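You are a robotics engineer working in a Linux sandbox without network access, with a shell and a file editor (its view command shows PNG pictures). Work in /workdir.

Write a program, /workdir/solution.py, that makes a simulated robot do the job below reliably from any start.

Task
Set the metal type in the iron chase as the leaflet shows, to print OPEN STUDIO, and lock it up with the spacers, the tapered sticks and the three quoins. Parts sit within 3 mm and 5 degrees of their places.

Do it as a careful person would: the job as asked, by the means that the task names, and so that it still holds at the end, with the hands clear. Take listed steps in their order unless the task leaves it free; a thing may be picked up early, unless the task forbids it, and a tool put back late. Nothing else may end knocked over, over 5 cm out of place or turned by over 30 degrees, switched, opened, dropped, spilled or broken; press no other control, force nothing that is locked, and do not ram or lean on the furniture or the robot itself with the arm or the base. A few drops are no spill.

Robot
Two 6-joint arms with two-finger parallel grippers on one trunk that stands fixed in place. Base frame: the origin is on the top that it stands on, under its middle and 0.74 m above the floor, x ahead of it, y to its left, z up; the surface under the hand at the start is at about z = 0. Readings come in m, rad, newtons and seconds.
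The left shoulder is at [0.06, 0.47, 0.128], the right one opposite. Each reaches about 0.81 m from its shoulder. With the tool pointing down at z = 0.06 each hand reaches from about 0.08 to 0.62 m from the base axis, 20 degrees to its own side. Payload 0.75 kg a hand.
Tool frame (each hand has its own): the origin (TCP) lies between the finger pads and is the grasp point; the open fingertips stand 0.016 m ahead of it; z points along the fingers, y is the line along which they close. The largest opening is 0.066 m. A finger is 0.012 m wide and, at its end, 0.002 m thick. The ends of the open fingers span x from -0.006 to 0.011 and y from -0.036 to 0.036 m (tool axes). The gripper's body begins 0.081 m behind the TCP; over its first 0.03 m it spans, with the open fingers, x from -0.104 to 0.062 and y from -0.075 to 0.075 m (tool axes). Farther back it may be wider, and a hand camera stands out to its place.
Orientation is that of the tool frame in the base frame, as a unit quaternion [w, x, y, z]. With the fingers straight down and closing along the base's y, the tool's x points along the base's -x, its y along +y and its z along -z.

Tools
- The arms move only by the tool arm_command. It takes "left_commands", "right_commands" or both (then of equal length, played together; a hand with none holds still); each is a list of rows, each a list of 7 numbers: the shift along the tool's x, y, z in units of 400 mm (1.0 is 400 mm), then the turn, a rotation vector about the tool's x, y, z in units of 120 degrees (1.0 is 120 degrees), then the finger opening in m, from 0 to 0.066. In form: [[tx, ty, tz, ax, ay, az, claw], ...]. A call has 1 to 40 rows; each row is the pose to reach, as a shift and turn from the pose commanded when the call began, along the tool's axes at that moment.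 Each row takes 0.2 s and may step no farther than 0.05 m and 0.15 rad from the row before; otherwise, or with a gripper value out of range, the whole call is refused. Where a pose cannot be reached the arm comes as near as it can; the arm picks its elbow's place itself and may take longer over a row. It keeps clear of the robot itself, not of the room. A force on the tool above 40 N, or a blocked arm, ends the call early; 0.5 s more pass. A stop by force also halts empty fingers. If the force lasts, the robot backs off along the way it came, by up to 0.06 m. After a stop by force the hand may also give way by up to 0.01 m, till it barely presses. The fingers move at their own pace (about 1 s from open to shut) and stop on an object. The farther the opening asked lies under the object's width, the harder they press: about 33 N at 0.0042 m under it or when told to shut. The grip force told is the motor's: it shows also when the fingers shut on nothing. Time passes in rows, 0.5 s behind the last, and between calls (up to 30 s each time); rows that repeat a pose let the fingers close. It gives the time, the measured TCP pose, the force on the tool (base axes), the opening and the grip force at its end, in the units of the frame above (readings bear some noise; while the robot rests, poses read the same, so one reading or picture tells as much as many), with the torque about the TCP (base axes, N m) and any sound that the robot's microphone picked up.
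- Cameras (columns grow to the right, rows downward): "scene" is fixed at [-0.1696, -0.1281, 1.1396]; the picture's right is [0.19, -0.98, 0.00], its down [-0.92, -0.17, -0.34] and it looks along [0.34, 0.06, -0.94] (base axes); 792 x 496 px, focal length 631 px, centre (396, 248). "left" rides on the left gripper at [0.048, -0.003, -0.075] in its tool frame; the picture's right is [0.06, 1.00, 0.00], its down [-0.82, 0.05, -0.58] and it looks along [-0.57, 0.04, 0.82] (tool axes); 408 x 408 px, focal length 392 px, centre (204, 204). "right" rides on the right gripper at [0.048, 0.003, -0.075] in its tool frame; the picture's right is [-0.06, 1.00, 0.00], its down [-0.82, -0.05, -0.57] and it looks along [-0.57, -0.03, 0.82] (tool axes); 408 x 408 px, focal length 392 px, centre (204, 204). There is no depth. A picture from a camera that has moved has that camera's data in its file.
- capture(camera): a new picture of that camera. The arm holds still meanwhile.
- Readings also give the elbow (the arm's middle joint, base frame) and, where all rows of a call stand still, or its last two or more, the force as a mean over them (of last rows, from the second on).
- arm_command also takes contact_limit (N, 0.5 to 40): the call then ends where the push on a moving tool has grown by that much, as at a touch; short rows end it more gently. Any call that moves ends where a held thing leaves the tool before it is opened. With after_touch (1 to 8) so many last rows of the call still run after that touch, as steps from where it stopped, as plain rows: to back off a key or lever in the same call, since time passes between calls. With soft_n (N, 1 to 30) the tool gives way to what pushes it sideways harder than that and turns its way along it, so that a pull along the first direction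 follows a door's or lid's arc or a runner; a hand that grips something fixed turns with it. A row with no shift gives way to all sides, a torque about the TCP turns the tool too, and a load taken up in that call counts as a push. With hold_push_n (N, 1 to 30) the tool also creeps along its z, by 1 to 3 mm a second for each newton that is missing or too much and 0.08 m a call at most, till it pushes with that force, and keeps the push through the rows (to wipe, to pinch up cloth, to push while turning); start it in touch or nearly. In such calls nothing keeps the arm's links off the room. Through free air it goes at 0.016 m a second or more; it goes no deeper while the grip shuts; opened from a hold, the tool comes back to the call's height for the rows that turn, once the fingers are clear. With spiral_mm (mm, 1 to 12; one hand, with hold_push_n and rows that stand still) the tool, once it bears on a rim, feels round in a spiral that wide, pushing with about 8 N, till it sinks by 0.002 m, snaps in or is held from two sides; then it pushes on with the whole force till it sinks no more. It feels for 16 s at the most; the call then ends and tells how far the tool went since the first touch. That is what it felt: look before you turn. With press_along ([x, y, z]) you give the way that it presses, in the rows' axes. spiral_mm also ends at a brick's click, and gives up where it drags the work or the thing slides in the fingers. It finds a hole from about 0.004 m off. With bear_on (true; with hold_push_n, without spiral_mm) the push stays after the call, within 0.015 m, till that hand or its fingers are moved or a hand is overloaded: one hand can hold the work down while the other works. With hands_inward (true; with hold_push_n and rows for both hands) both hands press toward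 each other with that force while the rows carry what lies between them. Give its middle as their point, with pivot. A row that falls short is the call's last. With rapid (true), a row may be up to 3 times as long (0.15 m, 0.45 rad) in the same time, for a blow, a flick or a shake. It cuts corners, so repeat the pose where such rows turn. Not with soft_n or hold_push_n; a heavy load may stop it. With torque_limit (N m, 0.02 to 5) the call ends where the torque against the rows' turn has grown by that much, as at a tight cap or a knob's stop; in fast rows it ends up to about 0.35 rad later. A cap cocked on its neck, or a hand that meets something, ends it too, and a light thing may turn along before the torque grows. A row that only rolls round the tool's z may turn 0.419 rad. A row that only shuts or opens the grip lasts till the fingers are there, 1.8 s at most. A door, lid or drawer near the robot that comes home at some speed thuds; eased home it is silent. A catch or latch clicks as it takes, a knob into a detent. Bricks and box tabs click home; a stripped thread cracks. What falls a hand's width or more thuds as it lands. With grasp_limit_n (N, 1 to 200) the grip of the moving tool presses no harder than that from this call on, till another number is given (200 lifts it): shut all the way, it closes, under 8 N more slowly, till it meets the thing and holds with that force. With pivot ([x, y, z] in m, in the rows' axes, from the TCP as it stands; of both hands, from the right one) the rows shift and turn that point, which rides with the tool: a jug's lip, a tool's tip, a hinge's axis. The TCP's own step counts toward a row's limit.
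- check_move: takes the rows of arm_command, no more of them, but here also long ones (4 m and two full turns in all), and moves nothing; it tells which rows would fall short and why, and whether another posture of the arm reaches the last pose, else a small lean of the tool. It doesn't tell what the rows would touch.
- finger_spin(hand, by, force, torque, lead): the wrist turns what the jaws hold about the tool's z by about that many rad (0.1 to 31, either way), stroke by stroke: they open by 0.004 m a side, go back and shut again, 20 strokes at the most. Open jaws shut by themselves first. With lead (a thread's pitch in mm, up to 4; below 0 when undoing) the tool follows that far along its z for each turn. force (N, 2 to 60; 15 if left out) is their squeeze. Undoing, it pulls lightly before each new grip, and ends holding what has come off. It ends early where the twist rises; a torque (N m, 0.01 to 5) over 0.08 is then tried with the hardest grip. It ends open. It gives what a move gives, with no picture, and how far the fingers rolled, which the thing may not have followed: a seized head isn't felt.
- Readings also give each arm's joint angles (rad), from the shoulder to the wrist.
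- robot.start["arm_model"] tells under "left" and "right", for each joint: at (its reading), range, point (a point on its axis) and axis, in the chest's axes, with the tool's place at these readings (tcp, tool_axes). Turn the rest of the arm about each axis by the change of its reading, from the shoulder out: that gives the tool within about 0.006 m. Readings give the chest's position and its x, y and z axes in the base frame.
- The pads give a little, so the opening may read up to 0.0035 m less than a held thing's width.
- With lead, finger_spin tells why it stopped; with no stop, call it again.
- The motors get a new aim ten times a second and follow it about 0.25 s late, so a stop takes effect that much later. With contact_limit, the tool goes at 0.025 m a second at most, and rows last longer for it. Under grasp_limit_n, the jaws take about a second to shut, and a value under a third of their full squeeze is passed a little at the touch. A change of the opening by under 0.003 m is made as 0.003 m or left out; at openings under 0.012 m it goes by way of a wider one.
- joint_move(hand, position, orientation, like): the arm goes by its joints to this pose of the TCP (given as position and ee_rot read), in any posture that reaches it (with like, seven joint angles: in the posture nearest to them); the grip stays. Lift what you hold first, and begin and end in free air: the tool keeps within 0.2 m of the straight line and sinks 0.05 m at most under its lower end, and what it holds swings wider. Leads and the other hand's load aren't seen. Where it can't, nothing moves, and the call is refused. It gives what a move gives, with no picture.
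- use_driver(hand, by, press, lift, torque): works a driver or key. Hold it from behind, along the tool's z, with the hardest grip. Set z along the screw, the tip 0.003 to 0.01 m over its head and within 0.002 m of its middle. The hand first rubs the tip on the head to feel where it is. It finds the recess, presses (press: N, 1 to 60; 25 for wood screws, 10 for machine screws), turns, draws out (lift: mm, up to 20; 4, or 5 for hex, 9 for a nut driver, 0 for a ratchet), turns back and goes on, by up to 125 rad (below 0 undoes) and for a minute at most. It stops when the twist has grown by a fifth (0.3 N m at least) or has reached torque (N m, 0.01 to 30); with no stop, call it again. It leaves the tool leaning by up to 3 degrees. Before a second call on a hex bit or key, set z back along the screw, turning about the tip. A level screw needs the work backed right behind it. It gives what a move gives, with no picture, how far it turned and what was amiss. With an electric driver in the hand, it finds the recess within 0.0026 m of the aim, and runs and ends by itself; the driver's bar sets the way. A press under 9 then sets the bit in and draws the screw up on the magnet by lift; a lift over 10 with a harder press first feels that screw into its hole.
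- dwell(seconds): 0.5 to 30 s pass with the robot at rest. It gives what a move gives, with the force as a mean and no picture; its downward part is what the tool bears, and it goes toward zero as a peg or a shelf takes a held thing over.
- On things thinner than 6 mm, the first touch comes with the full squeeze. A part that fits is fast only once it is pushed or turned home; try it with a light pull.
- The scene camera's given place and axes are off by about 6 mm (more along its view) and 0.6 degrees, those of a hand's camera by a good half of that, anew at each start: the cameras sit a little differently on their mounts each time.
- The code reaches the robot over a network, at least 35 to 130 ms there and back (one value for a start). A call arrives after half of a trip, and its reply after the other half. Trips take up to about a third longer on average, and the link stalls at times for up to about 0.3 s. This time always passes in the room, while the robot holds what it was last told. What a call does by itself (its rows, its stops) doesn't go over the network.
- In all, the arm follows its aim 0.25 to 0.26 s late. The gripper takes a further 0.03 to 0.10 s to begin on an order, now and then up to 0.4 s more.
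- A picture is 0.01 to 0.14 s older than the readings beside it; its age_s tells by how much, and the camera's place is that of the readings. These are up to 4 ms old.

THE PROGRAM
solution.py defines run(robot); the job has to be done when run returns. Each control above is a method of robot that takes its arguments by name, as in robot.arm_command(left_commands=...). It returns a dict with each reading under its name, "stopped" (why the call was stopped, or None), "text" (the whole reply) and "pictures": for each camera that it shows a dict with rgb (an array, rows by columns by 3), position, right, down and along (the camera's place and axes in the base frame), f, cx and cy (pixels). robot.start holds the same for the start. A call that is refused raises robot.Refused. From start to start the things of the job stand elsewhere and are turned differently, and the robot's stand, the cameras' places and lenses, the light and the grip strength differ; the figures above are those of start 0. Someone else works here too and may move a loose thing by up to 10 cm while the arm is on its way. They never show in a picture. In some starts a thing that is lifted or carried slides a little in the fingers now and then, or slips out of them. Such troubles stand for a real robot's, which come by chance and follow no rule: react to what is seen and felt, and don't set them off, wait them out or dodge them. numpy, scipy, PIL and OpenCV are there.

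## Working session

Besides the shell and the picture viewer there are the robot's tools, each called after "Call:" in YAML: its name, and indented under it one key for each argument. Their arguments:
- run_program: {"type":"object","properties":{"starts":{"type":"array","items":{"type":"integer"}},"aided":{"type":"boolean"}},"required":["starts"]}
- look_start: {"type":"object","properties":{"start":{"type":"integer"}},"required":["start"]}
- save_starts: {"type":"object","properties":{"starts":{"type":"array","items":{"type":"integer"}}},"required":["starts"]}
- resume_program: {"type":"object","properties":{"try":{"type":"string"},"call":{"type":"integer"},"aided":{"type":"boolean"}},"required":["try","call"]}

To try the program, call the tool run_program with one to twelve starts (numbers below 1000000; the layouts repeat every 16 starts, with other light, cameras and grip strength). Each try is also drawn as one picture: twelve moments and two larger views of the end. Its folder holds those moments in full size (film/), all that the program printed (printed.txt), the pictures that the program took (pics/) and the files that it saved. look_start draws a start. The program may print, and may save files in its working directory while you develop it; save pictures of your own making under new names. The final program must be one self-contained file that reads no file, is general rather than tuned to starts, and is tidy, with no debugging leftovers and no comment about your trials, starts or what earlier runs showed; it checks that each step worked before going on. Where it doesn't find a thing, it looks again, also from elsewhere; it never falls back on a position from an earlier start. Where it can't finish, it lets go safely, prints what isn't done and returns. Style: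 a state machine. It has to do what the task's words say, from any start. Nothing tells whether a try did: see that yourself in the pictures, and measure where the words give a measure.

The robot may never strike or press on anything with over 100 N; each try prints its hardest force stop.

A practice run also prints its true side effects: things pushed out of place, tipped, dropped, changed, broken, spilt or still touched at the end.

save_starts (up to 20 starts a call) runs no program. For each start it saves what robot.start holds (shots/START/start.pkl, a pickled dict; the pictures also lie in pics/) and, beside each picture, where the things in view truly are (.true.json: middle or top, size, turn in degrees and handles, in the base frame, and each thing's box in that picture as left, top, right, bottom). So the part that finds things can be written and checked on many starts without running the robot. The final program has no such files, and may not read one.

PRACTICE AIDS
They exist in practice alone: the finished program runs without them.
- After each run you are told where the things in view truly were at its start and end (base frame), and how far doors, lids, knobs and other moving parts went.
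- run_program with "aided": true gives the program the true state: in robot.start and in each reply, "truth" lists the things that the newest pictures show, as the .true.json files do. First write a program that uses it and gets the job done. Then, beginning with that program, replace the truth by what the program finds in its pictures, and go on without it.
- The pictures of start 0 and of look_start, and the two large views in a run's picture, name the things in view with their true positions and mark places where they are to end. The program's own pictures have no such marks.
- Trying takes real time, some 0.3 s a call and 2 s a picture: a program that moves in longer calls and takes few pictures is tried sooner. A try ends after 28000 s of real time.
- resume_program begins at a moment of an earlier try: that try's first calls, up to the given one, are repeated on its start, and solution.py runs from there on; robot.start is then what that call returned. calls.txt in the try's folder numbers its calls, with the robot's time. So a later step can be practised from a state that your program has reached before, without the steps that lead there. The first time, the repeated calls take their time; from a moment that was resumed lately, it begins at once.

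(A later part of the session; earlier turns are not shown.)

Call:
run_program:
  starts: [72774,90008,101209,112410,123611,134812,146013,157214]
  aided: false

```text
start 72774: the program ran to its end; ended at 1364 s after 820 calls; force stops 0; side effects: none; picture: runs/048_start72774/film.png
truly, at the start (base frame, m): iron chase middle [0.28, -0.005, 0.012], turned -91.0 degrees; short spacer bar middle [0.141, -0.256, 0.008], turned -90.0 degrees; long spacer bar middle [0.339, -0.206, 0.008], turned 2.0 degrees; star block middle [0.186, 0.27, 0.012], turned -88.0 degrees; letter n block middle [0.516, 0.186, 0.012], turned -42.0 degrees; letter e block middle [0.361, 0.403, 0.012], turned 51.0 degrees; letter p block middle [0.433, 0.275, 0.012], turned -10.0 degrees; letter o block middle [0.141, -0.054, 0.012], turned -99.0 degrees; star block middle [0.198, 0.321, 0.012], turned -138.0 degrees; letter o block middle [0.067, 0.093, 0.012], turned 2.0 degrees; letter i block middle [0.115, 0.322, 0.012], turned 147.0 degrees; letter d block middle [0.349, 0.224, 0.012], turned 39.0 degrees; letter u block middle [0.231, 0.177, 0.012], turned 40.0 degrees; letter t block middle [0.453, 0.114, 0.012], turned 20.0 degrees; letter s block middle [0.275, 0.303, 0.012], turned 133.0 degrees; thin spacer strip middle [0.448, -0.195, 0.008], turned -79.0 degrees
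truly, at the end (base frame, m): iron chase middle [0.28, -0.005, 0.012], turned -91.0 degrees; short spacer bar middle [0.304, 0.091, 0.016], turned 89.0 degrees; long spacer bar middle [0.348, 0.007, 0.016], turned 89.0 degrees; star block middle [0.318, -0.057, 0.02], turned -91.0 degrees; letter n block middle [0.32, 0.046, 0.02], turned 89.0 degrees; letter e block middle [0.319, 0.019, 0.02], turned -91.0 degrees; letter p block middle [0.319, -0.005, 0.02], turned -91.0 degrees; letter o block middle [0.318, -0.031, 0.02], turned -91.0 degrees; star block middle [0.32, 0.071, 0.02], turned -91.0 degrees; letter o block middle [0.27, 0.069, 0.02], turned 89.0 degrees; letter i block middle [0.27, 0.047, 0.02], turned 89.0 degrees; letter d block middle [0.269, 0.026, 0.02], turned -91.0 degrees; letter u block middle [0.269, -0.002, 0.02], turned -91.0 degrees; letter t block middle [0.268, -0.029, 0.02], turned -91.0 degrees; letter s block middle [0.268, -0.054, 0.02], turned -91.0 degrees; thin spacer strip middle [0.294, 0.008, 0.016], turned -91.0 degrees
The forme is set and locked up.

start 90008: the program ran to its end; ended at 1534 s after 919 calls; force stops 0; side effects: none; picture: runs/048_start90008/film.png
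truly, at the start (base frame, m): iron chase middle [0.293, -0.05, 0.012], turned -89.0 degrees; short spacer bar middle [0.11, -0.085, 0.008], turned 37.0 degrees; long spacer bar middle [0.423, -0.37, 0.008], turned 133.0 degrees; star block middle [0.488, 0.346, 0.012], turned 56.0 degrees; letter n block middle [0.251, 0.282, 0.012], turned -160.0 degrees; letter e block middle [0.173, 0.363, 0.012], turned -39.0 degrees; letter p block middle [0.304, 0.211, 0.012], turned -139.0 degrees; letter o block middle [0.131, 0.117, 0.012], turned -85.0 degrees; star block middle [0.375, 0.113, 0.012], turned -24.0 degrees; letter o block middle [0.24, 0.134, 0.012], turned 18.0 degrees; letter i block middle [0.413, 0.193, 0.012], turned 162.0 degrees; letter d block middle [0.429, -0.044, 0.012], turned 180.0 degrees; letter u block middle [0.536, 0.173, 0.012], turned -123.0 degrees; letter t block middle [0.049, 0.204, 0.012], turned 1.0 degrees; letter s block middle [0.472, 0.162, 0.012], turned 154.0 degrees; thin spacer strip middle [0.214, -0.24, 0.008], turned 163.0 degrees
truly, at the end (base frame, m): iron chase middle [0.293, -0.05, 0.012], turned -89.0 degrees; short spacer bar middle [0.313, 0.046, 0.016], turned 91.0 degrees; long spacer bar middle [0.361, -0.036, 0.016], turned -89.0 degrees; star block middle [0.332, -0.101, 0.02], turned 91.0 degrees; letter n block middle [0.331, 0.002, 0.02], turned -89.0 degrees; letter e block middle [0.331, -0.025, 0.02], turned -89.0 degrees; letter p block middle [0.331, -0.049, 0.02], turned -89.0 degrees; letter o block middle [0.28, 0.023, 0.02], turned 91.0 degrees; star block middle [0.33, 0.027, 0.02], turned 91.0 degrees; letter o block middle [0.332, -0.075, 0.02], turned 91.0 degrees; letter i block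 middle [0.281, 0.001, 0.02], turned -89.0 degrees; letter d block middle [0.281, -0.02, 0.02], turned -89.0 degrees; letter u block middle [0.281, -0.048, 0.02], turned -89.0 degrees; letter t block middle [0.282, -0.075, 0.02], turned -89.0 degrees; letter s block middle [0.282, -0.1, 0.02], turned -89.0 degrees; thin spacer strip middle [0.306, -0.037, 0.016], turned -89.0 degrees
Trouble: the right hand was stopped as it rose: stopped in row 5 (right hand): the held thing left the tool; the commanded pose is now the measured one.
Trouble: the left hand was stopped as it rose: stopped in row 5 (left hand): the held thing left the tool; the commanded pose is now the measured one.
Trouble: the left hand was stopped as it rose: stopped in row 5 (left hand): the held thing left the tool; the commanded pose is now the measured one.
Trouble: the left hand was stopped on its way: stopped in row 5 (left hand): the held thing left the tool; the commanded pose is now the measured one.
The forme is set and locked up.

start 101209: the program ran to its end; ended at 1370 s after 870 calls; force stops 0; side effects: none; picture: runs/048_start101209/film.png
truly, at the start (base frame, m): iron chase middle [0.232, -0.071, 0.012], turned -5.0 degrees; short spacer bar middle [0.396, -0.362, 0.008], turned 178.0 degrees; long spacer bar middle [0.09, -0.269, 0.008], turned 96.0 degrees; star block middle [0.391, 0.178, 0.012], turned -146.0 degrees; letter n block middle [0.142, 0.093, 0.012], turned -158.0 degrees; letter e block middle [0.305, 0.292, 0.012], turned -50.0 degrees; letter o block middle [0.223, 0.383, 0.012], turned 98.0 degrees; star block middle [0.087, 0.141, 0.012], turned -21.0 degrees; letter o block middle [0.279, 0.225, 0.012], turned 88.0 degrees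; letter i block middle [0.456, 0.11, 0.012], turned 40.0 degrees; letter d block middle [0.225, 0.121, 0.012], turned 134.0 degrees; letter u block middle [0.333, 0.396, 0.012], turned 60.0 degrees; letter t block middle [0.32, 0.147, 0.012], turned -50.0 degrees; letter s block middle [0.457, 0.224, 0.012], turned -107.0 degrees; thin spacer strip middle [0.203, -0.243, 0.008], turned -143.0 degrees; long tapered stick middle [0.233, -0.412, 0.008], turned 168.0 degrees
truly, at the end (base frame, m): iron chase middle [0.232, -0.071, 0.012], turned -5.0 degrees; short spacer bar middle [0.138, -0.04, 0.016], turned -5.0 degrees; long spacer bar middle [0.225, -0.002, 0.016], turned -5.0 degrees; star block middle [0.159, -0.025, 0.02], turned -5.0 degrees; letter n block middle [0.185, -0.028, 0.02], turned 175.0 degrees; letter e block middle [0.211, -0.03, 0.02], turned -5.0 degrees; letter p block middle [0.235, -0.032, 0.02], turned -5.0 degrees; letter o block middle [0.158, -0.075, 0.02], turned -5.0 degrees; star block middle [0.287, -0.037, 0.02], turned 175.0 degrees; letter o block middle [0.261, -0.035, 0.02], turned -5.0 degrees; letter i block middle [0.18, -0.078, 0.02], turned -5.0 degrees; letter d block middle [0.201, -0.079, 0.02], turned -5.0 degrees; letter u block middle [0.228, -0.082, 0.02], turned -5.0 degrees; letter t block middle [0.255, -0.085, 0.02], turned -5.0 degrees; letter s block middle [0.28, -0.087, 0.02], turned -5.0 degrees; thin spacer strip middle [0.22, -0.056, 0.016], turned -5.0 degrees
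Trouble: the left hand was stopped on its way: stopped in row 12 (left hand): the held thing left the tool; the commanded pose is now the measured one.
The forme is set and locked up.

start 112410: the program ran to its end; ended at 1408 s after 897 calls; force stops 0; side effects: none; picture: runs/048_start112410/film.png
truly, at the start (base frame, m): iron chase middle [0.285, -0.02, 0.012], turned -90.0 degrees; short spacer bar middle [0.407, -0.193, 0.008], turned 86.0 degrees; long spacer bar middle [0.427, -0.054, 0.008], turned 95.0 degrees; star block middle [0.143, 0.122, 0.012], turned 54.0 degrees; letter n block middle [0.45, 0.131, 0.012], turned -88.0 degrees; letter e block middle [0.076, 0.239, 0.012], turned 47.0 degrees; letter p block middle [0.18, 0.346, 0.012], turned 41.0 degrees; letter o block middle [0.087, -0.024, 0.012], turned 102.0 degrees; star block middle [0.303, 0.375, 0.012], turned -120.0 degrees; letter o block middle [0.307, 0.437, 0.012], turned 96.0 degrees; letter i block middle [0.369, 0.172, 0.012], turned -125.0 degrees; letter d block middle [0.589, 0.283, 0.012], turned -103.0 degrees; letter u block middle [0.038, 0.32, 0.012], turned -8.0 degrees; letter t block middle [0.215, 0.164, 0.012], turned -175.0 degrees; letter s block middle [0.37, 0.253, 0.012], turned 134.0 degrees; thin spacer strip middle [0.061, -0.132, 0.008], turned -142.0 degrees
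truly, at the end (base frame, m): iron chase middle [0.285, -0.02, 0.012], turned -90.0 degrees; short spacer bar middle [0.307, 0.076, 0.016], turned 90.0 degrees; long spacer bar middle [0.353, -0.007, 0.016], turned -90.0 degrees; star block middle [0.324, -0.072, 0.02], turned 90.0 degrees; letter n block middle [0.324, 0.031, 0.02], turned 90.0 degrees; letter e block middle [0.324, 0.004, 0.02], turned -90.0 degrees; letter p block middle [0.324, -0.019, 0.02], turned -90.0 degrees; letter o block middle [0.324, -0.046, 0.02], turned -90.0 degrees; star block middle [0.324, 0.057, 0.02], turned -90.0 degrees; letter o block middle [0.274, 0.053, 0.02], turned -90.0 degrees; letter i block middle [0.274, 0.031, 0.02], turned -90.0 degrees; letter d block middle [0.274, 0.01, 0.02], turned -90.0 degrees; letter u block middle [0.274, -0.017, 0.02], turned -90.0 degrees; letter t block middle [0.274, -0.044, 0.02], turned -90.0 degrees; letter s block middle [0.274, -0.07, 0.02], turned -90.0 degrees; thin spacer strip middle [0.299, -0.007, 0.016], turned 90.0 degrees
Trouble: the left hand was stopped as it rose: stopped in row 5 (left hand): the held thing left the tool; the commanded pose is now the measured one.
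The forme is set and locked up.

start 123611: the program ran to its end; ended at 1196 s after 747 calls; force stops 0; side effects: none; picture: runs/048_start123611/film.png
truly, at the start (base frame, m): iron chase middle [0.203, -0.047, 0.012], turned 67.0 degrees; short spacer bar middle [0.241, -0.409, 0.008], turned -141.0 degrees; long spacer bar middle [0.502, -0.375, 0.008], turned 72.0 degrees; star block middle [0.083, 0.136, 0.012], turned 2.0 degrees; letter n block middle [0.379, 0.397, 0.012], turned -30.0 degrees; letter e block middle [0.251, 0.303, 0.012], turned 125.0 degrees; letter p block middle [0.387, 0.157, 0.012], turned 46.0 degrees; letter o block middle [0.304, 0.152, 0.012], turned -176.0 degrees; star block middle [0.044, 0.297, 0.012], turned 64.0 degrees; letter o block middle [0.142, 0.167, 0.012], turned -168.0 degrees; letter i block middle [0.223, 0.156, 0.012], turned -54.0 degrees; letter d block middle [0.464, 0.126, 0.012], turned 159.0 degrees; letter u block middle [0.361, 0.228, 0.012], turned 54.0 degrees; letter t block middle [0.401, 0.091, 0.012], turned 136.0 degrees; letter s block middle [0.159, 0.323, 0.012], turned -157.0 degrees; thin spacer strip middle [0.179, -0.278, 0.008], turned -123.0 degrees
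truly, at the end (base frame, m): iron chase middle [0.203, -0.047, 0.012], turned 67.0 degrees; short spacer bar middle [0.145, -0.127, 0.016], turned 67.0 degrees; long spacer bar middle [0.135, -0.033, 0.016], turned -113.0 degrees; star block middle [0.187, 0.015, 0.02], turned -113.0 degrees; letter n block middle [0.147, -0.079, 0.02], turned 67.0 degrees; letter e block middle [0.158, -0.055, 0.02], turned 67.0 degrees; letter p block middle [0.167, -0.033, 0.02], turned 67.0 degrees; letter o block middle [0.177, -0.008, 0.02], turned 67.0 degrees; star block middle [0.137, -0.103, 0.02], turned -113.0 degrees; letter o block middle [0.185, -0.119, 0.02], turned 67.0 degrees; letter i block middle [0.193, -0.099, 0.02], turned 67.0 degrees; letter d block middle [0.202, -0.08, 0.02], turned 67.0 degrees; letter u block middle [0.212, -0.054, 0.02], turned 67.0 degrees; letter t block middle [0.223, -0.029, 0.02], turned 67.0 degrees; letter s block middle [0.233, -0.006, 0.02], turned 67.0 degrees; thin spacer strip middle [0.185, -0.054, 0.016], turned -113.0 degrees
The forme is set and locked up.

start 134812: the program ran to its end; ended at 1508 s after 863 calls; force stops 0; side effects: none; picture: runs/048_start134812/film.png
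truly, at the start (base frame, m): iron chase middle [0.284, -0.003, 0.012], turned -90.0 degrees; short spacer bar middle [0.365, -0.207, 0.008], turned -94.0 degrees; long spacer bar middle [0.093, -0.18, 0.008], turned -162.0 degrees; star block middle [0.419, 0.365, 0.012], turned 10.0 degrees; letter n block middle [0.076, 0.106, 0.012], turned -118.0 degrees; letter e block middle [0.282, 0.172, 0.012], turned -134.0 degrees; letter p block middle [0.363, 0.231, 0.012], turned -64.0 degrees; letter o block middle [0.193, 0.174, 0.012], turned -35.0 degrees; star block middle [0.482, 0.248, 0.012], turned 49.0 degrees; letter o block middle [0.276, 0.292, 0.012], turned -146.0 degrees; letter i block middle [0.203, 0.328, 0.012], turned -37.0 degrees; letter d block middle [0.417, 0.041, 0.012], turned 45.0 degrees; letter u block middle [0.155, -0.07, 0.012], turned -88.0 degrees; letter t block middle [0.436, 0.169, 0.012], turned 55.0 degrees; letter s block middle [0.259, 0.401, 0.012], turned -7.0 degrees; thin spacer strip middle [0.232, -0.264, 0.008], turned 6.0 degrees
truly, at the end (base frame, m): iron chase middle [0.284, -0.003, 0.012], turned -90.0 degrees; short spacer bar middle [0.306, 0.093, 0.016], turned -90.0 degrees; long spacer bar middle [0.352, 0.01, 0.016], turned -90.0 degrees; star block middle [0.323, -0.055, 0.02], turned -90.0 degrees; letter n block middle [0.323, 0.048, 0.02], turned -90.0 degrees; letter e block middle [0.323, 0.021, 0.02], turned -90.0 degrees; letter p block middle [0.323, -0.002, 0.02], turned -90.0 degrees; letter o block middle [0.273, 0.07, 0.02], turned 90.0 degrees; star block middle [0.323, 0.074, 0.02], turned -90.0 degrees; letter o block middle [0.323, -0.029, 0.02], turned -90.0 degrees; letter i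 block middle [0.273, 0.048, 0.02], turned 90.0 degrees; letter d block middle [0.273, 0.027, 0.02], turned -90.0 degrees; letter u block middle [0.273, -0.001, 0.02], turned -90.0 degrees; letter t block middle [0.273, -0.028, 0.02], turned -90.0 degrees; letter s block middle [0.273, -0.053, 0.02], turned -90.0 degrees; thin spacer strip middle [0.298, 0.009, 0.016], turned 90.0 degrees
Trouble: the star block is not where it was.
The forme is set and locked up.

start 146013: the program ran to its end; ended at 1394 s after 838 calls; force stops 0; side effects: none; picture: runs/048_start146013/film.png
truly, at the start (base frame, m): iron chase middle [0.279, -0.025, 0.012], turned -90.0 degrees; short spacer bar middle [0.432, -0.219, 0.008], turned 88.0 degrees; long spacer bar middle [0.232, -0.227, 0.008], turned 20.0 degrees; star block middle [0.153, 0.111, 0.012], turned -18.0 degrees; letter n block middle [0.315, 0.159, 0.012], turned 117.0 degrees; letter e block middle [0.466, 0.072, 0.012], turned 78.0 degrees; letter p block middle [0.494, 0.21, 0.012], turned 94.0 degrees; letter o block middle [0.123, -0.01, 0.012], turned -68.0 degrees; star block middle [0.164, 0.176, 0.012], turned 166.0 degrees; letter o block middle [0.037, 0.289, 0.012], turned -107.0 degrees; letter i block middle [0.382, 0.443, 0.012], turned 136.0 degrees; letter d block middle [0.406, -0.04, 0.012], turned -91.0 degrees; letter u block middle [0.248, 0.278, 0.012], turned -130.0 degrees; letter t block middle [0.244, 0.196, 0.012], turned 170.0 degrees; letter s block middle [0.316, 0.425, 0.012], turned 102.0 degrees; thin spacer strip middle [0.263, -0.283, 0.008], turned -2.0 degrees
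truly, at the end (base frame, m): iron chase middle [0.279, -0.025, 0.012], turned -90.0 degrees; short spacer bar middle [0.302, 0.071, 0.016], turned 90.0 degrees; long spacer bar middle [0.347, -0.013, 0.016], turned 90.0 degrees; star block middle [0.318, 0.052, 0.02], turned 90.0 degrees; letter n block middle [0.317, 0.026, 0.02], turned 90.0 degrees; letter e block middle [0.317, -0.001, 0.02], turned -90.0 degrees; letter p block middle [0.317, -0.025, 0.02], turned -90.0 degrees; letter o block middle [0.317, -0.051, 0.02], turned 90.0 degrees; star block middle [0.317, -0.077, 0.02], turned -90.0 degrees; letter o block middle [0.268, 0.048, 0.02], turned -90.0 degrees; letter i block middle [0.267, 0.026, 0.02], turned -90.0 degrees; letter d block middle [0.267, 0.005, 0.02], turned -90.0 degrees; letter u block middle [0.267, -0.022, 0.02], turned -90.0 degrees; letter t block middle [0.267, -0.049, 0.02], turned -90.0 degrees; letter s block middle [0.267, -0.075, 0.02], turned -90.0 degrees; thin spacer strip middle [0.292, -0.012, 0.016], turned 90.0 degrees
The forme is set and locked up.

start 157214: the program ran to its end; ended at 1750 s after 1172 calls; force stops 0; side effects: none; picture: runs/048_start157214/film.png
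truly, at the start (base frame, m): iron chase middle [0.285, -0.07, 0.012], turned -90.0 degrees; short spacer bar middle [0.072, -0.129, 0.008], turned -58.0 degrees; long spacer bar middle [0.323, -0.266, 0.008], turned -159.0 degrees; star block middle [0.141, 0.328, 0.012], turned -148.0 degrees; letter n block middle [0.306, 0.412, 0.012], turned -129.0 degrees; letter e block middle [0.447, -0.071, 0.012], turned 69.0 degrees; letter p block middle [0.113, 0.03, 0.012], turned 7.0 degrees; letter o block middle [0.057, 0.333, 0.012], turned 13.0 degrees; star block middle [0.391, 0.218, 0.012], turned 97.0 degrees; letter o block middle [0.303, 0.308, 0.012], turned -128.0 degrees; letter i block middle [0.386, 0.126, 0.012], turned -114.0 degrees; letter d block middle [0.208, 0.247, 0.012], turned 60.0 degrees; letter u block middle [0.403, 0.304, 0.012], turned -31.0 degrees; letter t block middle [0.42, 0.08, 0.012], turned 95.0 degrees; letter s block middle [0.098, 0.128, 0.012], turned -19.0 degrees; thin spacer strip middle [0.537, -0.395, 0.008], turned -70.0 degrees
truly, at the end (base frame, m): iron chase middle [0.285, -0.07, 0.012], turned -90.0 degrees; short spacer bar middle [0.307, 0.026, 0.016], turned 90.0 degrees; long spacer bar middle [0.353, -0.057, 0.016], turned -90.0 degrees; star block middle [0.324, -0.122, 0.02], turned -90.0 degrees; letter n block middle [0.324, -0.019, 0.02], turned -90.0 degrees; letter e block middle [0.324, -0.046, 0.02], turned -90.0 degrees; letter p block middle [0.324, -0.069, 0.02], turned -90.0 degrees; letter o block middle [0.324, -0.096, 0.02], turned 90.0 degrees; star block middle [0.324, 0.007, 0.02], turned -90.0 degrees; letter o block middle [0.273, 0.003, 0.02], turned -90.0 degrees; letter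 i block middle [0.274, -0.019, 0.02], turned -90.0 degrees; letter d block middle [0.274, -0.04, 0.02], turned -90.0 degrees; letter u block middle [0.274, -0.067, 0.02], turned -90.0 degrees; letter t block middle [0.274, -0.094, 0.02], turned -90.0 degrees; letter s block middle [0.274, -0.12, 0.02], turned -90.0 degrees; thin spacer strip middle [0.299, -0.057, 0.016], turned 90.0 degrees
Trouble: the left hand was stopped on its way: stopped in row 3 (left hand): the held thing left the tool; the commanded pose is now the measured one.
Trouble: the I block is not where it was.
The forme is set and locked up.
```

Call:
save_starts:
  starts: [90008,101209,112410,123611,134812,146013,157214]

```text
shots/90008: start.pkl, pics/000_scene.true.json, pics/000_right.true.json, pics/000_left.true.json
shots/101209: start.pkl, pics/000_scene.true.json, pics/000_right.true.json, pics/000_left.true.json
shots/112410: start.pkl, pics/000_scene.true.json, pics/000_right.true.json, pics/000_left.true.json
shots/123611: start.pkl, pics/000_scene.true.json, pics/000_right.true.json, pics/000_left.true.json
shots/134812: start.pkl, pics/000_scene.true.json, pics/000_right.true.json, pics/000_left.true.json
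shots/146013: start.pkl, pics/000_scene.true.json, pics/000_right.true.json, pics/000_left.true.json
shots/157214: start.pkl, pics/000_scene.true.json, pics/000_right.true.json, pics/000_left.true.json
```

```bash
cd /workdir
python3 dev/final2.py runs/048_start*
```

```text
048_start101209  sh[0.  0.1] lo[-0.1  0.3] gr[-0.8 -0.2] re[ 0.1 -0.4] bl[-0.1 -1.1] | worst (1.6, 'long spacer') yaw 0.7 least sure (0.75, 'I block')
048_start112410  sh[0.1 0.2] lo[-0.3  0.1] gr[-1.1 -0.3] re[-0.3 -1.8] bl[-0.2 -2.1] | worst (2.1, 'blue quoin') yaw 0.4 least sure (0.67, 'I block')
048_start123611  sh[1.  0.4] lo[-0.2  0.5] gr[-0.3  0.2] re[ 0.2 -2. ] bl[ 0.1 -1. ] | worst (2.0, 'red quoin') yaw 0.5 least sure (0.71, 'I block')
048_start134812  sh[0.1 0.3] lo[-0.4 -0.1] gr[-1.2 -0.4] re[-0.3 -1.6] bl[-0.4 -1.1] | worst (1.6, 'red quoin') yaw 0.6 least sure (0.64, 'I block')
048_start146013  sh[-0.3  0.4] lo[-0.2 -0.1] gr[-0.7 -0.3] re[-0.4 -0.1] bl[-0.6 -0. ] | worst (1.0, 'long spacer') yaw 0.5 least sure (0.65, 'I block')
048_start157214  sh[-0.2  0.1] lo[-0.2  0.3] gr[-1.7 -0.3] re[-0.2 -0.8] bl[-0.2 -1.4] | worst (1.8, 'green quoin') yaw 0.7 least sure (0.69, 'I block')
048_start72774  sh[-0.2  0.1] lo[-0.4 -0.1] gr[-1.4 -0.3] re[-0.2 -1.6] bl[-0.3 -1.3] | worst (1.7, 'red quoin') yaw 0.4 least sure (0.63, 'I block')
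048_start90008  sh[-0.3  0.2] lo[-0.3 -0.2] gr[-1.8 -0.3] re[-0.3 -1.7] bl[-0.2 -1.7] | worst (1.8, 'green quoin') yaw 0.5 least sure (0.68, 'I block')
```

View /workdir/view/a.png

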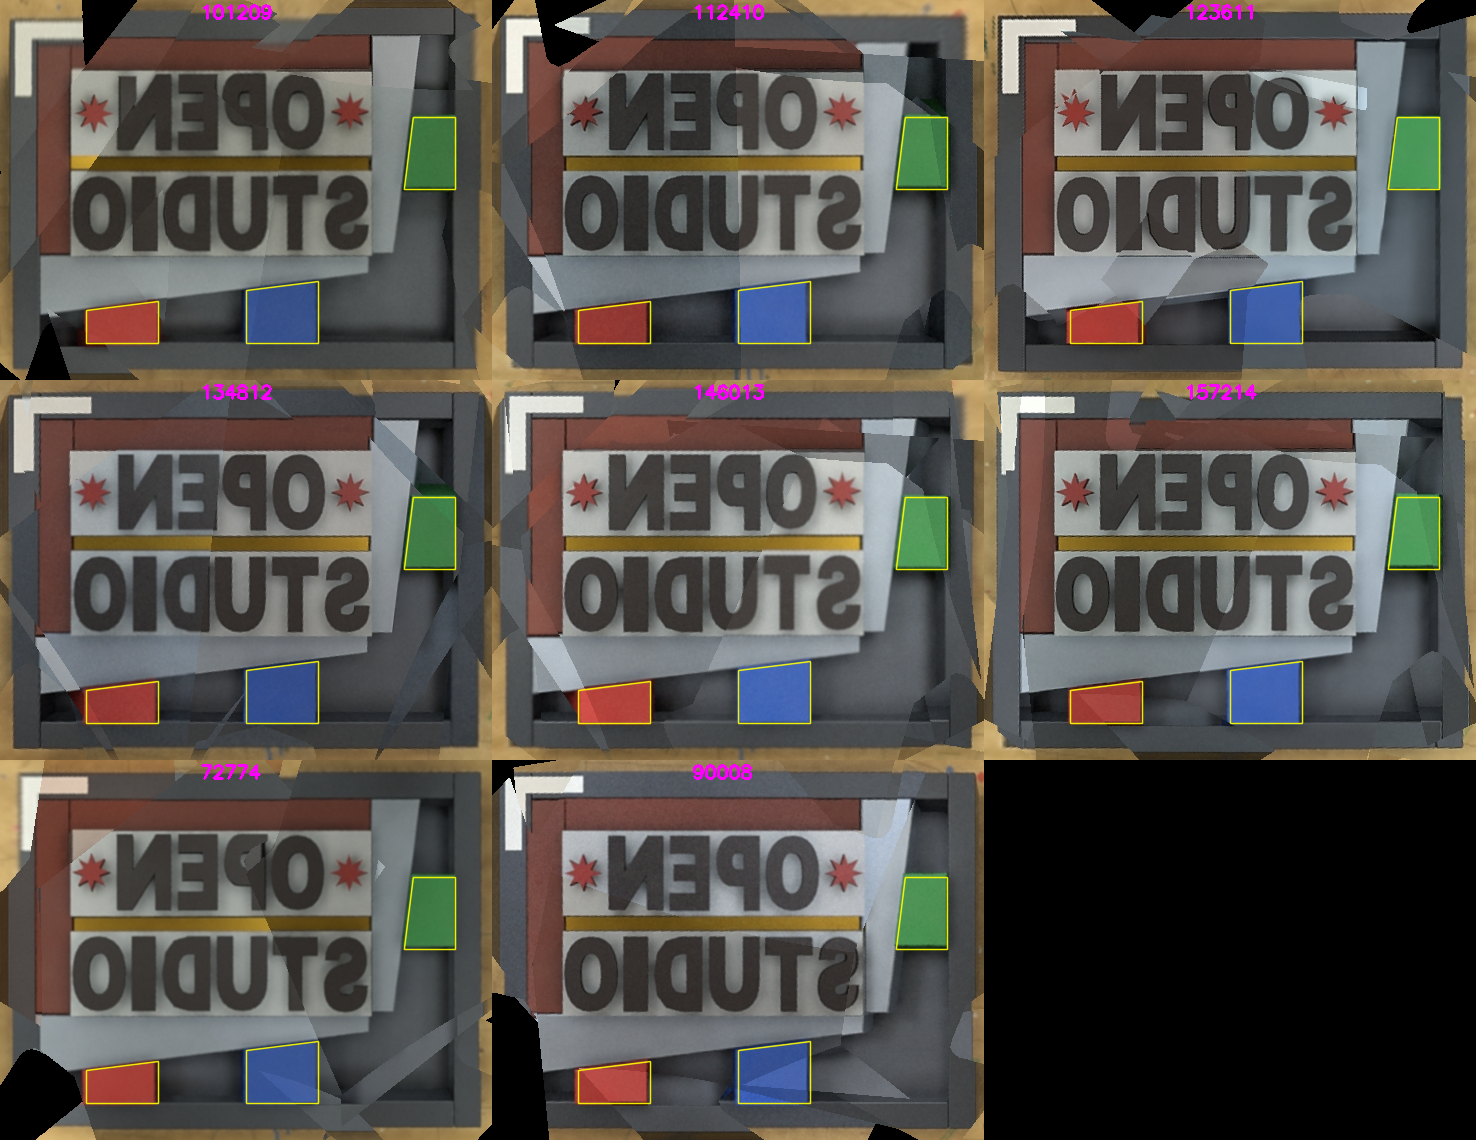

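Call:
run_program:
  starts: [168415,179616,190817,202018,213219,224420,235621,246823]
  aided: false

```text
start 168415: the program ran to its end; ended at 1444 s after 862 calls; force stops 0; side effects: none; picture: runs/050_start168415/film.png
truly, at the start (base frame, m): iron chase middle [0.286, -0.012, 0.012], turned -91.0 degrees; short spacer bar middle [0.447, -0.05, 0.008], turned -180.0 degrees; long spacer bar middle [0.136, -0.248, 0.008], turned 7.0 degrees; star block middle [0.318, 0.227, 0.012], turned -18.0 degrees; letter n block middle [0.299, 0.302, 0.012], turned 133.0 degrees; letter p block middle [0.2, 0.149, 0.012], turned 112.0 degrees; letter o block middle [0.42, 0.097, 0.012], turned 86.0 degrees; star block middle [0.039, 0.084, 0.012], turned 83.0 degrees; letter o block middle [0.235, 0.22, 0.012], turned 77.0 degrees; letter i block middle [0.106, 0.303, 0.012], turned -95.0 degrees; letter d block middle [0.101, 0.027, 0.012], turned 124.0 degrees; letter u block middle [0.348, 0.382, 0.012], turned 165.0 degrees; letter t block middle [0.177, 0.29, 0.012], turned -24.0 degrees; letter s block middle [0.39, 0.3, 0.012], turned -125.0 degrees; thin spacer strip middle [0.349, -0.227, 0.008], turned -95.0 degrees; long tapered stick middle [0.278, -0.332, 0.008], turned 0.0 degrees
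truly, at the end (base frame, m): iron chase middle [0.286, -0.012, 0.012], turned -91.0 degrees; short spacer bar middle [0.309, 0.084, 0.016], turned -91.0 degrees; long spacer bar middle [0.354, 0.0, 0.016], turned 89.0 degrees; star block middle [0.325, 0.064, 0.02], turned 89.0 degrees; letter n block middle [0.325, 0.039, 0.02], turned 89.0 degrees; letter e block middle [0.325, 0.012, 0.02], turned -91.0 degrees; letter p block middle [0.324, -0.012, 0.02], turned -91.0 degrees; letter o block middle [0.275, 0.061, 0.02], turned -91.0 degrees; star block middle [0.324, -0.064, 0.02], turned -91.0 degrees; letter o block middle [0.324, -0.038, 0.02], turned 89.0 degrees; letter i block middle [0.275, 0.039, 0.02], turned -91.0 degrees; letter d block middle [0.275, 0.018, 0.02], turned -91.0 degrees; letter u block middle [0.274, -0.009, 0.02], turned -91.0 degrees; letter t block middle [0.274, -0.036, 0.02], turned -91.0 degrees; letter s block middle [0.274, -0.062, 0.02], turned -91.0 degrees; thin spacer strip middle [0.3, 0.001, 0.016], turned -91.0 degrees
Trouble: the left hand was stopped as it rose: stopped in row 5 (left hand): the held thing left the tool; the commanded pose is now the measured one.
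Trouble: the long stick met something on its way down.
The forme is set and locked up.

start 179616: the program ran to its end; ended at 1392 s after 823 calls; force stops 0; side effects: none; picture: runs/050_start179616/film.png
truly, at the start (base frame, m): iron chase middle [0.266, -0.03, 0.012], turned -96.0 degrees; short spacer bar middle [0.331, -0.285, 0.008], turned -46.0 degrees; long spacer bar middle [0.112, 0.076, 0.008], turned 69.0 degrees; star block middle [0.383, 0.244, 0.012], turned -139.0 degrees; letter n block middle [0.3, 0.299, 0.012], turned -86.0 degrees; letter e block middle [0.277, 0.377, 0.012], turned -88.0 degrees; letter p block middle [0.278, 0.139, 0.012], turned 16.0 degrees; letter o block middle [0.451, 0.355, 0.012], turned 67.0 degrees; star block middle [0.18, 0.356, 0.012], turned -48.0 degrees; letter o block middle [0.037, 0.273, 0.012], turned -76.0 degrees; letter i block middle [0.103, -0.114, 0.012], turned -99.0 degrees; letter d block middle [0.419, 0.457, 0.012], turned 18.0 degrees; letter u block middle [0.374, 0.183, 0.012], turned 60.0 degrees; letter t block middle [0.182, 0.279, 0.012], turned 81.0 degrees; letter s block middle [0.094, 0.292, 0.012], turned -171.0 degrees; thin spacer strip middle [0.471, -0.43, 0.008], turned 81.0 degrees
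truly, at the end (base frame, m): iron chase middle [0.266, -0.03, 0.012], turned -96.0 degrees; short spacer bar middle [0.298, 0.063, 0.016], turned -96.0 degrees; long spacer bar middle [0.335, -0.025, 0.016], turned 84.0 degrees; star block middle [0.313, 0.042, 0.02], turned -96.0 degrees; letter n block middle [0.31, 0.016, 0.02], turned 84.0 degrees; letter e block middle [0.307, -0.01, 0.02], turned -96.0 degrees; letter p block middle [0.305, -0.034, 0.02], turned -96.0 degrees; letter o block middle [0.263, 0.044, 0.02], turned 84.0 degrees; star block middle [0.299, -0.085, 0.02], turned 84.0 degrees; letter o block middle [0.302, -0.06, 0.02], turned 84.0 degrees; letter i block middle [0.26, 0.022, 0.02], turned -96.0 degrees; letter d block middle [0.258, 0.001, 0.02], turned -96.0 degrees; letter u block middle [0.255, -0.026, 0.02], turned -96.0 degrees; letter t block middle [0.252, -0.053, 0.02], turned -96.0 degrees; letter s block middle [0.25, -0.079, 0.02], turned -96.0 degrees; thin spacer strip middle [0.281, -0.019, 0.016], turned 84.0 degrees
Trouble: the short spacer is not where it was.
The forme is set and locked up.

start 190817: the program ran to its end; ended at 1312 s after 813 calls; force stops 0; side effects: none; picture: runs/050_start190817/film.png
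truly, at the start (base frame, m): iron chase middle [0.274, -0.011, 0.012], turned -85.0 degrees; short spacer bar middle [0.148, -0.233, 0.008], turned -77.0 degrees; long spacer bar middle [0.296, -0.24, 0.008], turned 169.0 degrees; star block middle [0.194, 0.24, 0.012], turned -134.0 degrees; letter n block middle [0.473, 0.255, 0.012], turned -69.0 degrees; letter e block middle [0.289, 0.412, 0.012], turned -121.0 degrees; letter p block middle [0.293, 0.203, 0.012], turned 38.0 degrees; star block middle [0.459, 0.04, 0.012], turned -130.0 degrees; letter o block middle [0.334, 0.292, 0.012], turned 152.0 degrees; letter i block middle [0.193, 0.423, 0.012], turned -2.0 degrees; letter d block middle [0.493, 0.401, 0.012], turned 137.0 degrees; letter u block middle [0.228, 0.319, 0.012], turned -176.0 degrees; letter t block middle [0.086, 0.06, 0.012], turned -28.0 degrees; letter s block middle [0.404, 0.249, 0.012], turned 57.0 degrees; thin spacer strip middle [0.165, -0.304, 0.008], turned 3.0 degrees; long tapered stick middle [0.37, -0.338, 0.008], turned 5.0 degrees
truly, at the end (base frame, m): iron chase middle [0.274, -0.011, 0.012], turned -85.0 degrees; short spacer bar middle [0.288, 0.087, 0.016], turned 95.0 degrees; long spacer bar middle [0.341, 0.008, 0.016], turned -85.0 degrees; star block middle [0.305, 0.069, 0.02], turned -85.0 degrees; letter n block middle [0.308, 0.043, 0.02], turned 95.0 degrees; letter e block middle [0.31, 0.017, 0.02], turned -85.0 degrees; letter p block middle [0.312, -0.007, 0.02], turned -85.0 degrees; letter o block middle [0.315, -0.033, 0.02], turned 95.0 degrees; star block middle [0.317, -0.059, 0.02], turned -85.0 degrees; letter o block middle [0.256, 0.061, 0.02], turned -85.0 degrees; letter i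 block middle [0.258, 0.039, 0.02], turned -85.0 degrees; letter d block middle [0.26, 0.018, 0.02], turned -85.0 degrees; letter u block middle [0.262, -0.009, 0.02], turned -85.0 degrees; letter t block middle [0.265, -0.036, 0.02], turned -85.0 degrees; letter s block middle [0.267, -0.062, 0.02], turned -85.0 degrees; thin spacer strip middle [0.286, 0.003, 0.016], turned 95.0 degrees
The forme is set and locked up.

start 202018: the program ran to its end; ended at 1616 s after 975 calls; force stops 0; side effects: none; picture: runs/050_start202018/film.png
truly, at the start (base frame, m): iron chase middle [0.353, -0.05, 0.012], turned -80.0 degrees; short spacer bar middle [0.205, -0.313, 0.008], turned 32.0 degrees; long spacer bar middle [0.334, -0.294, 0.008], turned -94.0 degrees; star block middle [0.329, 0.277, 0.012], turned 105.0 degrees; letter n block middle [0.348, 0.137, 0.012], turned 62.0 degrees; letter e block middle [0.129, 0.313, 0.012], turned -137.0 degrees; letter p block middle [0.185, -0.133, 0.012], turned -175.0 degrees; letter o block middle [0.223, 0.143, 0.012], turned -67.0 degrees; star block middle [0.429, 0.271, 0.012], turned 90.0 degrees; letter o block middle [0.151, 0.219, 0.012], turned -127.0 degrees; letter i block middle [0.1, 0.008, 0.012], turned -165.0 degrees; letter u block middle [0.457, 0.337, 0.012], turned 14.0 degrees; letter t block middle [0.401, 0.46, 0.012], turned 153.0 degrees; letter s block middle [0.349, 0.215, 0.012], turned 35.0 degrees; thin spacer strip middle [0.507, -0.22, 0.008], turned 7.0 degrees; long tapered stick middle [0.02, -0.243, 0.008], turned -109.0 degrees
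truly, at the end (base frame, m): iron chase middle [0.353, -0.049, 0.012], turned -80.0 degrees; short spacer bar middle [0.358, 0.049, 0.016], turned 100.0 degrees; long spacer bar middle [0.417, -0.025, 0.016], turned -80.0 degrees; star block middle [0.399, -0.094, 0.02], turned 100.0 degrees; letter n block middle [0.382, 0.007, 0.02], turned 100.0 degrees; letter e block middle [0.386, -0.019, 0.02], turned -80.0 degrees; letter p block middle [0.39, -0.042, 0.02], turned -80.0 degrees; letter o block middle [0.329, 0.021, 0.02], turned 100.0 degrees; star block middle [0.378, 0.033, 0.02], turned -80.0 degrees; letter o block middle [0.395, -0.069, 0.02], turned -80.0 degrees; letter i block middle [0.333, -0.001, 0.02], turned 100.0 degrees; letter d block middle [0.336, -0.022, 0.02], turned -80.0 degrees; letter u block middle [0.341, -0.049, 0.02], turned -80.0 degrees; letter t block middle [0.345, -0.075, 0.02], turned -80.0 degrees; letter s block middle [0.35, -0.101, 0.02], turned -80.0 degrees; thin spacer strip middle [0.364, -0.035, 0.016], turned 100.0 degrees
Trouble: the E block is not where it was.
The forme is set and locked up.

start 213219: the program ran to its end; ended at 1508 s after 988 calls; force stops 0; side effects: none; picture: runs/050_start213219/film.png
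truly, at the start (base frame, m): iron chase middle [0.294, -0.013, 0.012], turned -89.0 degrees; short spacer bar middle [0.173, -0.252, 0.008], turned -112.0 degrees; long spacer bar middle [0.077, -0.08, 0.008], turned -89.0 degrees; star block middle [0.045, 0.275, 0.012], turned 101.0 degrees; letter n block middle [0.16, 0.244, 0.012], turned -67.0 degrees; letter e block middle [0.344, 0.299, 0.012], turned -13.0 degrees; letter p block middle [0.115, 0.067, 0.012], turned 14.0 degrees; letter o block middle [0.354, 0.433, 0.012], turned 84.0 degrees; star block middle [0.418, 0.302, 0.012], turned 127.0 degrees; letter o block middle [0.241, 0.208, 0.012], turned 128.0 degrees; letter i block middle [0.422, 0.126, 0.012], turned 56.0 degrees; letter d block middle [0.391, 0.185, 0.012], turned -110.0 degrees; letter u block middle [0.32, 0.168, 0.012], turned 117.0 degrees; letter t block middle [0.149, -0.051, 0.012], turned -162.0 degrees; letter s block middle [0.274, 0.367, 0.012], turned 166.0 degrees; thin spacer strip middle [0.487, -0.207, 0.008], turned -92.0 degrees
truly, at the end (base frame, m): iron chase middle [0.294, -0.013, 0.012], turned -89.0 degrees; short spacer bar middle [0.315, 0.083, 0.016], turned -89.0 degrees; long spacer bar middle [0.362, 0.001, 0.016], turned -89.0 degrees; star block middle [0.331, 0.064, 0.02], turned -89.0 degrees; letter n block middle [0.332, 0.038, 0.02], turned -89.0 degrees; letter e block middle [0.332, 0.012, 0.02], turned -89.0 degrees; letter p block middle [0.332, -0.012, 0.02], turned -89.0 degrees; letter o block middle [0.333, -0.039, 0.02], turned 91.0 degrees; star block middle [0.333, -0.064, 0.02], turned 91.0 degrees; letter o block middle [0.281, 0.06, 0.02], turned -89.0 degrees; letter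 i block middle [0.282, 0.038, 0.02], turned 91.0 degrees; letter d block middle [0.282, 0.017, 0.02], turned -89.0 degrees; letter u block middle [0.282, -0.011, 0.02], turned -89.0 degrees; letter t block middle [0.283, -0.038, 0.02], turned -89.0 degrees; letter s block middle [0.283, -0.063, 0.02], turned -89.0 degrees; thin spacer strip middle [0.307, 0.0, 0.016], turned 91.0 degrees
Trouble: the right hand was stopped as it rose: stopped in row 5 (right hand): the held thing left the tool; the commanded pose is now the measured one.
Trouble: the left hand was stopped on its way: stopped in row 8 (left hand): the held thing left the tool; the commanded pose is now the measured one.
The forme is set and locked up.

start 224420: the program ran to its end; ended at 1366 s after 869 calls; force stops 0; side effects: none; picture: runs/050_start224420/film.png
truly, at the start (base frame, m): iron chase middle [0.312, -0.015, 0.012], turned 9.0 degrees; short spacer bar middle [0.403, -0.242, 0.008], turned 105.0 degrees; long spacer bar middle [0.251, -0.177, 0.008], turned -10.0 degrees; star block middle [0.271, 0.169, 0.012], turned -132.0 degrees; letter n block middle [0.128, -0.08, 0.012], turned 20.0 degrees; letter e block middle [0.467, 0.168, 0.012], turned 23.0 degrees; letter o block middle [0.481, 0.256, 0.012], turned -146.0 degrees; star block middle [0.349, 0.22, 0.012], turned 47.0 degrees; letter o block middle [0.262, 0.468, 0.012], turned -102.0 degrees; letter i block middle [0.025, 0.227, 0.012], turned -4.0 degrees; letter d block middle [0.074, 0.074, 0.012], turned -73.0 degrees; letter u block middle [0.2, 0.138, 0.012], turned 123.0 degrees; letter t block middle [0.169, 0.221, 0.012], turned 144.0 degrees; letter s block middle [0.407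, 0.148, 0.012], turned -162.0 degrees; thin spacer strip middle [0.373, -0.306, 0.008], turned 179.0 degrees; long tapered stick middle [0.054, -0.26, 0.008], turned -115.0 degrees
truly, at the end (base frame, m): iron chase middle [0.312, -0.015, 0.012], turned 9.0 degrees; short spacer bar middle [0.213, -0.007, 0.016], turned -171.0 degrees; long spacer bar middle [0.289, 0.05, 0.016], turned -171.0 degrees; star block middle [0.23, 0.011, 0.02], turned 9.0 degrees; letter n block middle [0.256, 0.015, 0.02], turned -171.0 degrees; letter e block middle [0.282, 0.019, 0.02], turned 9.0 degrees; letter p block middle [0.305, 0.023, 0.02], turned 9.0 degrees; letter o block middle [0.241, -0.037, 0.02], turned 9.0 degrees; star block middle [0.357, 0.031, 0.02], turned -171.0 degrees; letter o block middle [0.332, 0.027, 0.02], turned 9.0 degrees; letter i block middle [0.263, -0.034, 0.02], turned -171.0 degrees; letter d block middle [0.284, -0.031, 0.02], turned 9.0 degrees; letter u block middle [0.311, -0.027, 0.02], turned 9.0 degrees; letter t block middle [0.338, -0.023, 0.02], turned 9.0 degrees; letter s block middle [0.363, -0.019, 0.02], turned 9.0 degrees; thin spacer strip middle [0.297, -0.004, 0.016], turned 9.0 degrees
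Trouble: the left hand was stopped on its way: stopped in row 1 (left hand): the held thing left the tool; the commanded pose is now the measured one.
The forme is set and locked up.

start 235621: the program ran to its end; ended at 1284 s after 752 calls; force stops 0; side effects: none; picture: runs/050_start235621/film.png
truly, at the start (base frame, m): iron chase middle [0.301, -0.032, 0.012], turned -86.0 degrees; short spacer bar middle [0.155, -0.203, 0.008], turned 16.0 degrees; long spacer bar middle [0.34, -0.21, 0.008], turned -16.0 degrees; star block middle [0.068, 0.091, 0.012], turned 153.0 degrees; letter n block middle [0.333, 0.479, 0.012], turned 6.0 degrees; letter e block middle [0.226, 0.295, 0.012], turned -129.0 degrees; letter p block middle [0.202, 0.368, 0.012], turned 84.0 degrees; letter o block middle [0.436, 0.148, 0.012], turned 80.0 degrees; star block middle [0.137, 0.065, 0.012], turned -59.0 degrees; letter i block middle [0.117, 0.236, 0.012], turned 18.0 degrees; letter d block middle [0.46, 0.283, 0.012], turned -106.0 degrees; letter u block middle [0.359, 0.138, 0.012], turned 168.0 degrees; letter t block middle [0.507, 0.389, 0.012], turned 5.0 degrees; letter s block middle [0.143, 0.122, 0.012], turned -86.0 degrees; thin spacer strip middle [0.298, -0.299, 0.008], turned 22.0 degrees; long tapered stick middle [0.313, -0.37, 0.008], turned 0.0 degrees
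truly, at the end (base frame, m): iron chase middle [0.301, -0.032, 0.012], turned -86.0 degrees; short spacer bar middle [0.317, 0.065, 0.016], turned -86.0 degrees; long spacer bar middle [0.368, -0.015, 0.016], turned -86.0 degrees; star block middle [0.334, 0.047, 0.02], turned -86.0 degrees; letter n block middle [0.336, 0.021, 0.02], turned -86.0 degrees; letter e block middle [0.338, -0.006, 0.02], turned -86.0 degrees; letter p block middle [0.339, -0.029, 0.02], turned -86.0 degrees; letter o block middle [0.284, 0.04, 0.02], turned 94.0 degrees; star block middle [0.343, -0.081, 0.02], turned -86.0 degrees; letter o block middle [0.341, -0.056, 0.02], turned -86.0 degrees; letter i block middle [0.286, 0.018, 0.02], turned 94.0 degrees; letter d block middle [0.287, -0.003, 0.02], turned -86.0 degrees; letter u block middle [0.289, -0.031, 0.02], turned -86.0 degrees; letter t block middle [0.291, -0.058, 0.02], turned -86.0 degrees; letter s block middle [0.293, -0.083, 0.02], turned -86.0 degrees; thin spacer strip middle [0.313, -0.019, 0.016], turned 94.0 degrees
Trouble: the long spacer is not where it was.
Trouble: the thin strip does not show in the chase.
The forme is set and locked up.

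start 246823: the program ran to its end; ended at 1247 s after 711 calls; force stops 0; side effects: none; picture: runs/050_start246823/film.png
truly, at the start (base frame, m): iron chase middle [0.334, -0.015, 0.012], turned -9.0 degrees; short spacer bar middle [0.224, -0.496, 0.008], turned -97.0 degrees; long spacer bar middle [0.203, -0.19, 0.008], turned 165.0 degrees; star block middle [0.122, 0.148, 0.012], turned -109.0 degrees; letter n block middle [0.263, 0.44, 0.012], turned 10.0 degrees; letter e block middle [0.149, 0.072, 0.012], turned 67.0 degrees; letter p block middle [0.424, 0.357, 0.012], turned 0.0 degrees; letter o block middle [0.012, 0.146, 0.012], turned -70.0 degrees; star block middle [0.265, 0.374, 0.012], turned 140.0 degrees; letter o block middle [0.122, 0.351, 0.012], turned -71.0 degrees; letter i block middle [0.343, 0.381, 0.012], turned 128.0 degrees; letter d block middle [0.466, 0.295, 0.012], turned -86.0 degrees; letter u block middle [0.18, 0.25, 0.012], turned -171.0 degrees; letter t block middle [0.399, 0.14, 0.012], turned 135.0 degrees; letter s block middle [0.414, 0.223, 0.012], turned 24.0 degrees; thin spacer strip middle [0.265, -0.273, 0.008], turned -18.0 degrees
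truly, at the end (base frame, m): iron chase middle [0.334, -0.015, 0.012], turned -9.0 degrees; short spacer bar middle [0.243, 0.023, 0.016], turned -9.0 degrees; long spacer bar middle [0.332, 0.055, 0.016], turned -9.0 degrees; star block middle [0.391, 0.015, 0.02], turned -9.0 degrees; letter n block middle [0.29, 0.032, 0.02], turned 171.0 degrees; letter e block middle [0.316, 0.027, 0.02], turned -9.0 degrees; letter p block middle [0.34, 0.023, 0.02], turned -9.0 degrees; letter o block middle [0.366, 0.019, 0.02], turned -9.0 degrees; star block middle [0.265, 0.036, 0.02], turned -9.0 degrees; letter o block middle [0.26, -0.014, 0.02], turned 171.0 degrees; letter i block middle [0.282, -0.018, 0.02], turned -9.0 degrees; letter d block middle [0.303, -0.021, 0.02], turned -9.0 degrees; letter u block middle [0.33, -0.026, 0.02], turned -9.0 degrees; letter t block middle [0.356, -0.03, 0.02], turned -9.0 degrees; letter s block middle [0.381, -0.034, 0.02], turned -9.0 degrees; thin spacer strip middle [0.323, 0.001, 0.016], turned 171.0 degrees
The forme is set and locked up.
```

Call:
save_starts:
  starts: [168415,179616,190817,202018,213219,224420,235621,246823]

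```text
shots/168415: start.pkl, pics/000_scene.true.json, pics/000_right.true.json, pics/000_left.true.json
shots/179616: start.pkl, pics/000_scene.true.json, pics/000_right.true.json, pics/000_left.true.json
shots/190817: start.pkl, pics/000_scene.true.json, pics/000_right.true.json, pics/000_left.true.json
shots/202018: start.pkl, pics/000_scene.true.json, pics/000_right.true.json, pics/000_left.true.json
shots/213219: start.pkl, pics/000_scene.true.json, pics/000_right.true.json, pics/000_left.true.json
shots/224420: start.pkl, pics/000_scene.true.json, pics/000_right.true.json, pics/000_left.true.json
shots/235621: start.pkl, pics/000_scene.true.json, pics/000_right.true.json, pics/000_left.true.json
shots/246823: start.pkl, pics/000_scene.true.json, pics/000_right.true.json, pics/000_left.true.json
```

```bash
cd /workdir
python3 dev/final2.py runs/050_start*; cmp solution.py solution_final2.py && cmp solution.py runs/050_start168415/solution.py && echo same; cat runs/048_*/printed.txt runs/050_*/printed.txt | cut -c1-70 | sed 's/row [0-9]*.*//' | sort | uniq -c
```

```text
050_start168415  sh[-0.3  0.3] lo[-0.3  0.1] gr[-1.7 -0.1] re[-0.3 -1.7] bl[-0.1 -1.8] | worst (1.8, 'blue quoin') yaw 0.4 least sure (0.72, 'I block')
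050_start179616  sh[-0.1  0.2] lo[-0.2 -0. ] gr[-1.7 -0.1] re[-0.2 -1. ] bl[-0.3 -1.9] | worst (1.9, 'blue quoin') yaw 0.6 least sure (0.65, 'I block')
050_start190817  sh[-0.3  0.2] lo[-0.2 -0.1] gr[-1.5 -0.3] re[-0.4 -0.6] bl[-0.2 -0.3] | worst (1.5, 'green quoin') yaw 0.5 least sure (0.65, 'I block')
050_start202018  sh[-0.3  0.2] lo[-0.4 -0. ] gr[-1.5 -0.3] re[-0.2 -1.7] bl[-0.1 -1.7] | worst (1.8, 'red quoin') yaw 0.4 least sure (0.67, 'I block')
050_start213219  sh[-0.   0.4] lo[-0.2 -0.1] gr[-1.5 -0.3] re[-0.2 -0.9] bl[-0.2 -1.5] | worst (1.5, 'blue quoin') yaw 0.4 least sure (0.56, 'I block')
050_start224420  sh[-0.1  0.3] lo[0.1 0.1] gr[-0.6  0. ] re[ 0.  -0.8] bl[-0.2 -1.3] | worst (1.7, 'long spacer') yaw 0.5 least sure (0.7, 'P block')
050_start235621  sh[-0.1  0.3] lo[-0.1  0. ] gr[-1.6 -0.3] re[-0.1 -0.4] bl[-0.3 -0.7] | worst (1.6, 'green quoin') yaw 0.7 least sure (0.65, 'I block')
050_start246823  sh[0.4 0.3] lo[-0.1  0.3] gr[-0.9 -0.2] re[-0.1 -1.2] bl[-0.  -1.4] | worst (1.6, 'long spacer') yaw 0.4 least sure (0.7, 'T block')
same
     16 The forme is set and locked up.
      1 Trouble: the E block is not where it was.
      1 Trouble: the I block is not where it was.
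      4 Trouble: the left hand was stopped as it rose: stopped in 
      5 Trouble: the left hand was stopped on its way: stopped in 
      1 Trouble: the long spacer is not where it was.
      1 Trouble: the long stick met something on its way down.
      2 Trouble: the right hand was stopped as it rose: stopped in 
      1 Trouble: the short spacer is not where it was.
      1 Trouble: the star block is not where it was.
      1 Trouble: the thin strip does not show in the chase.
```

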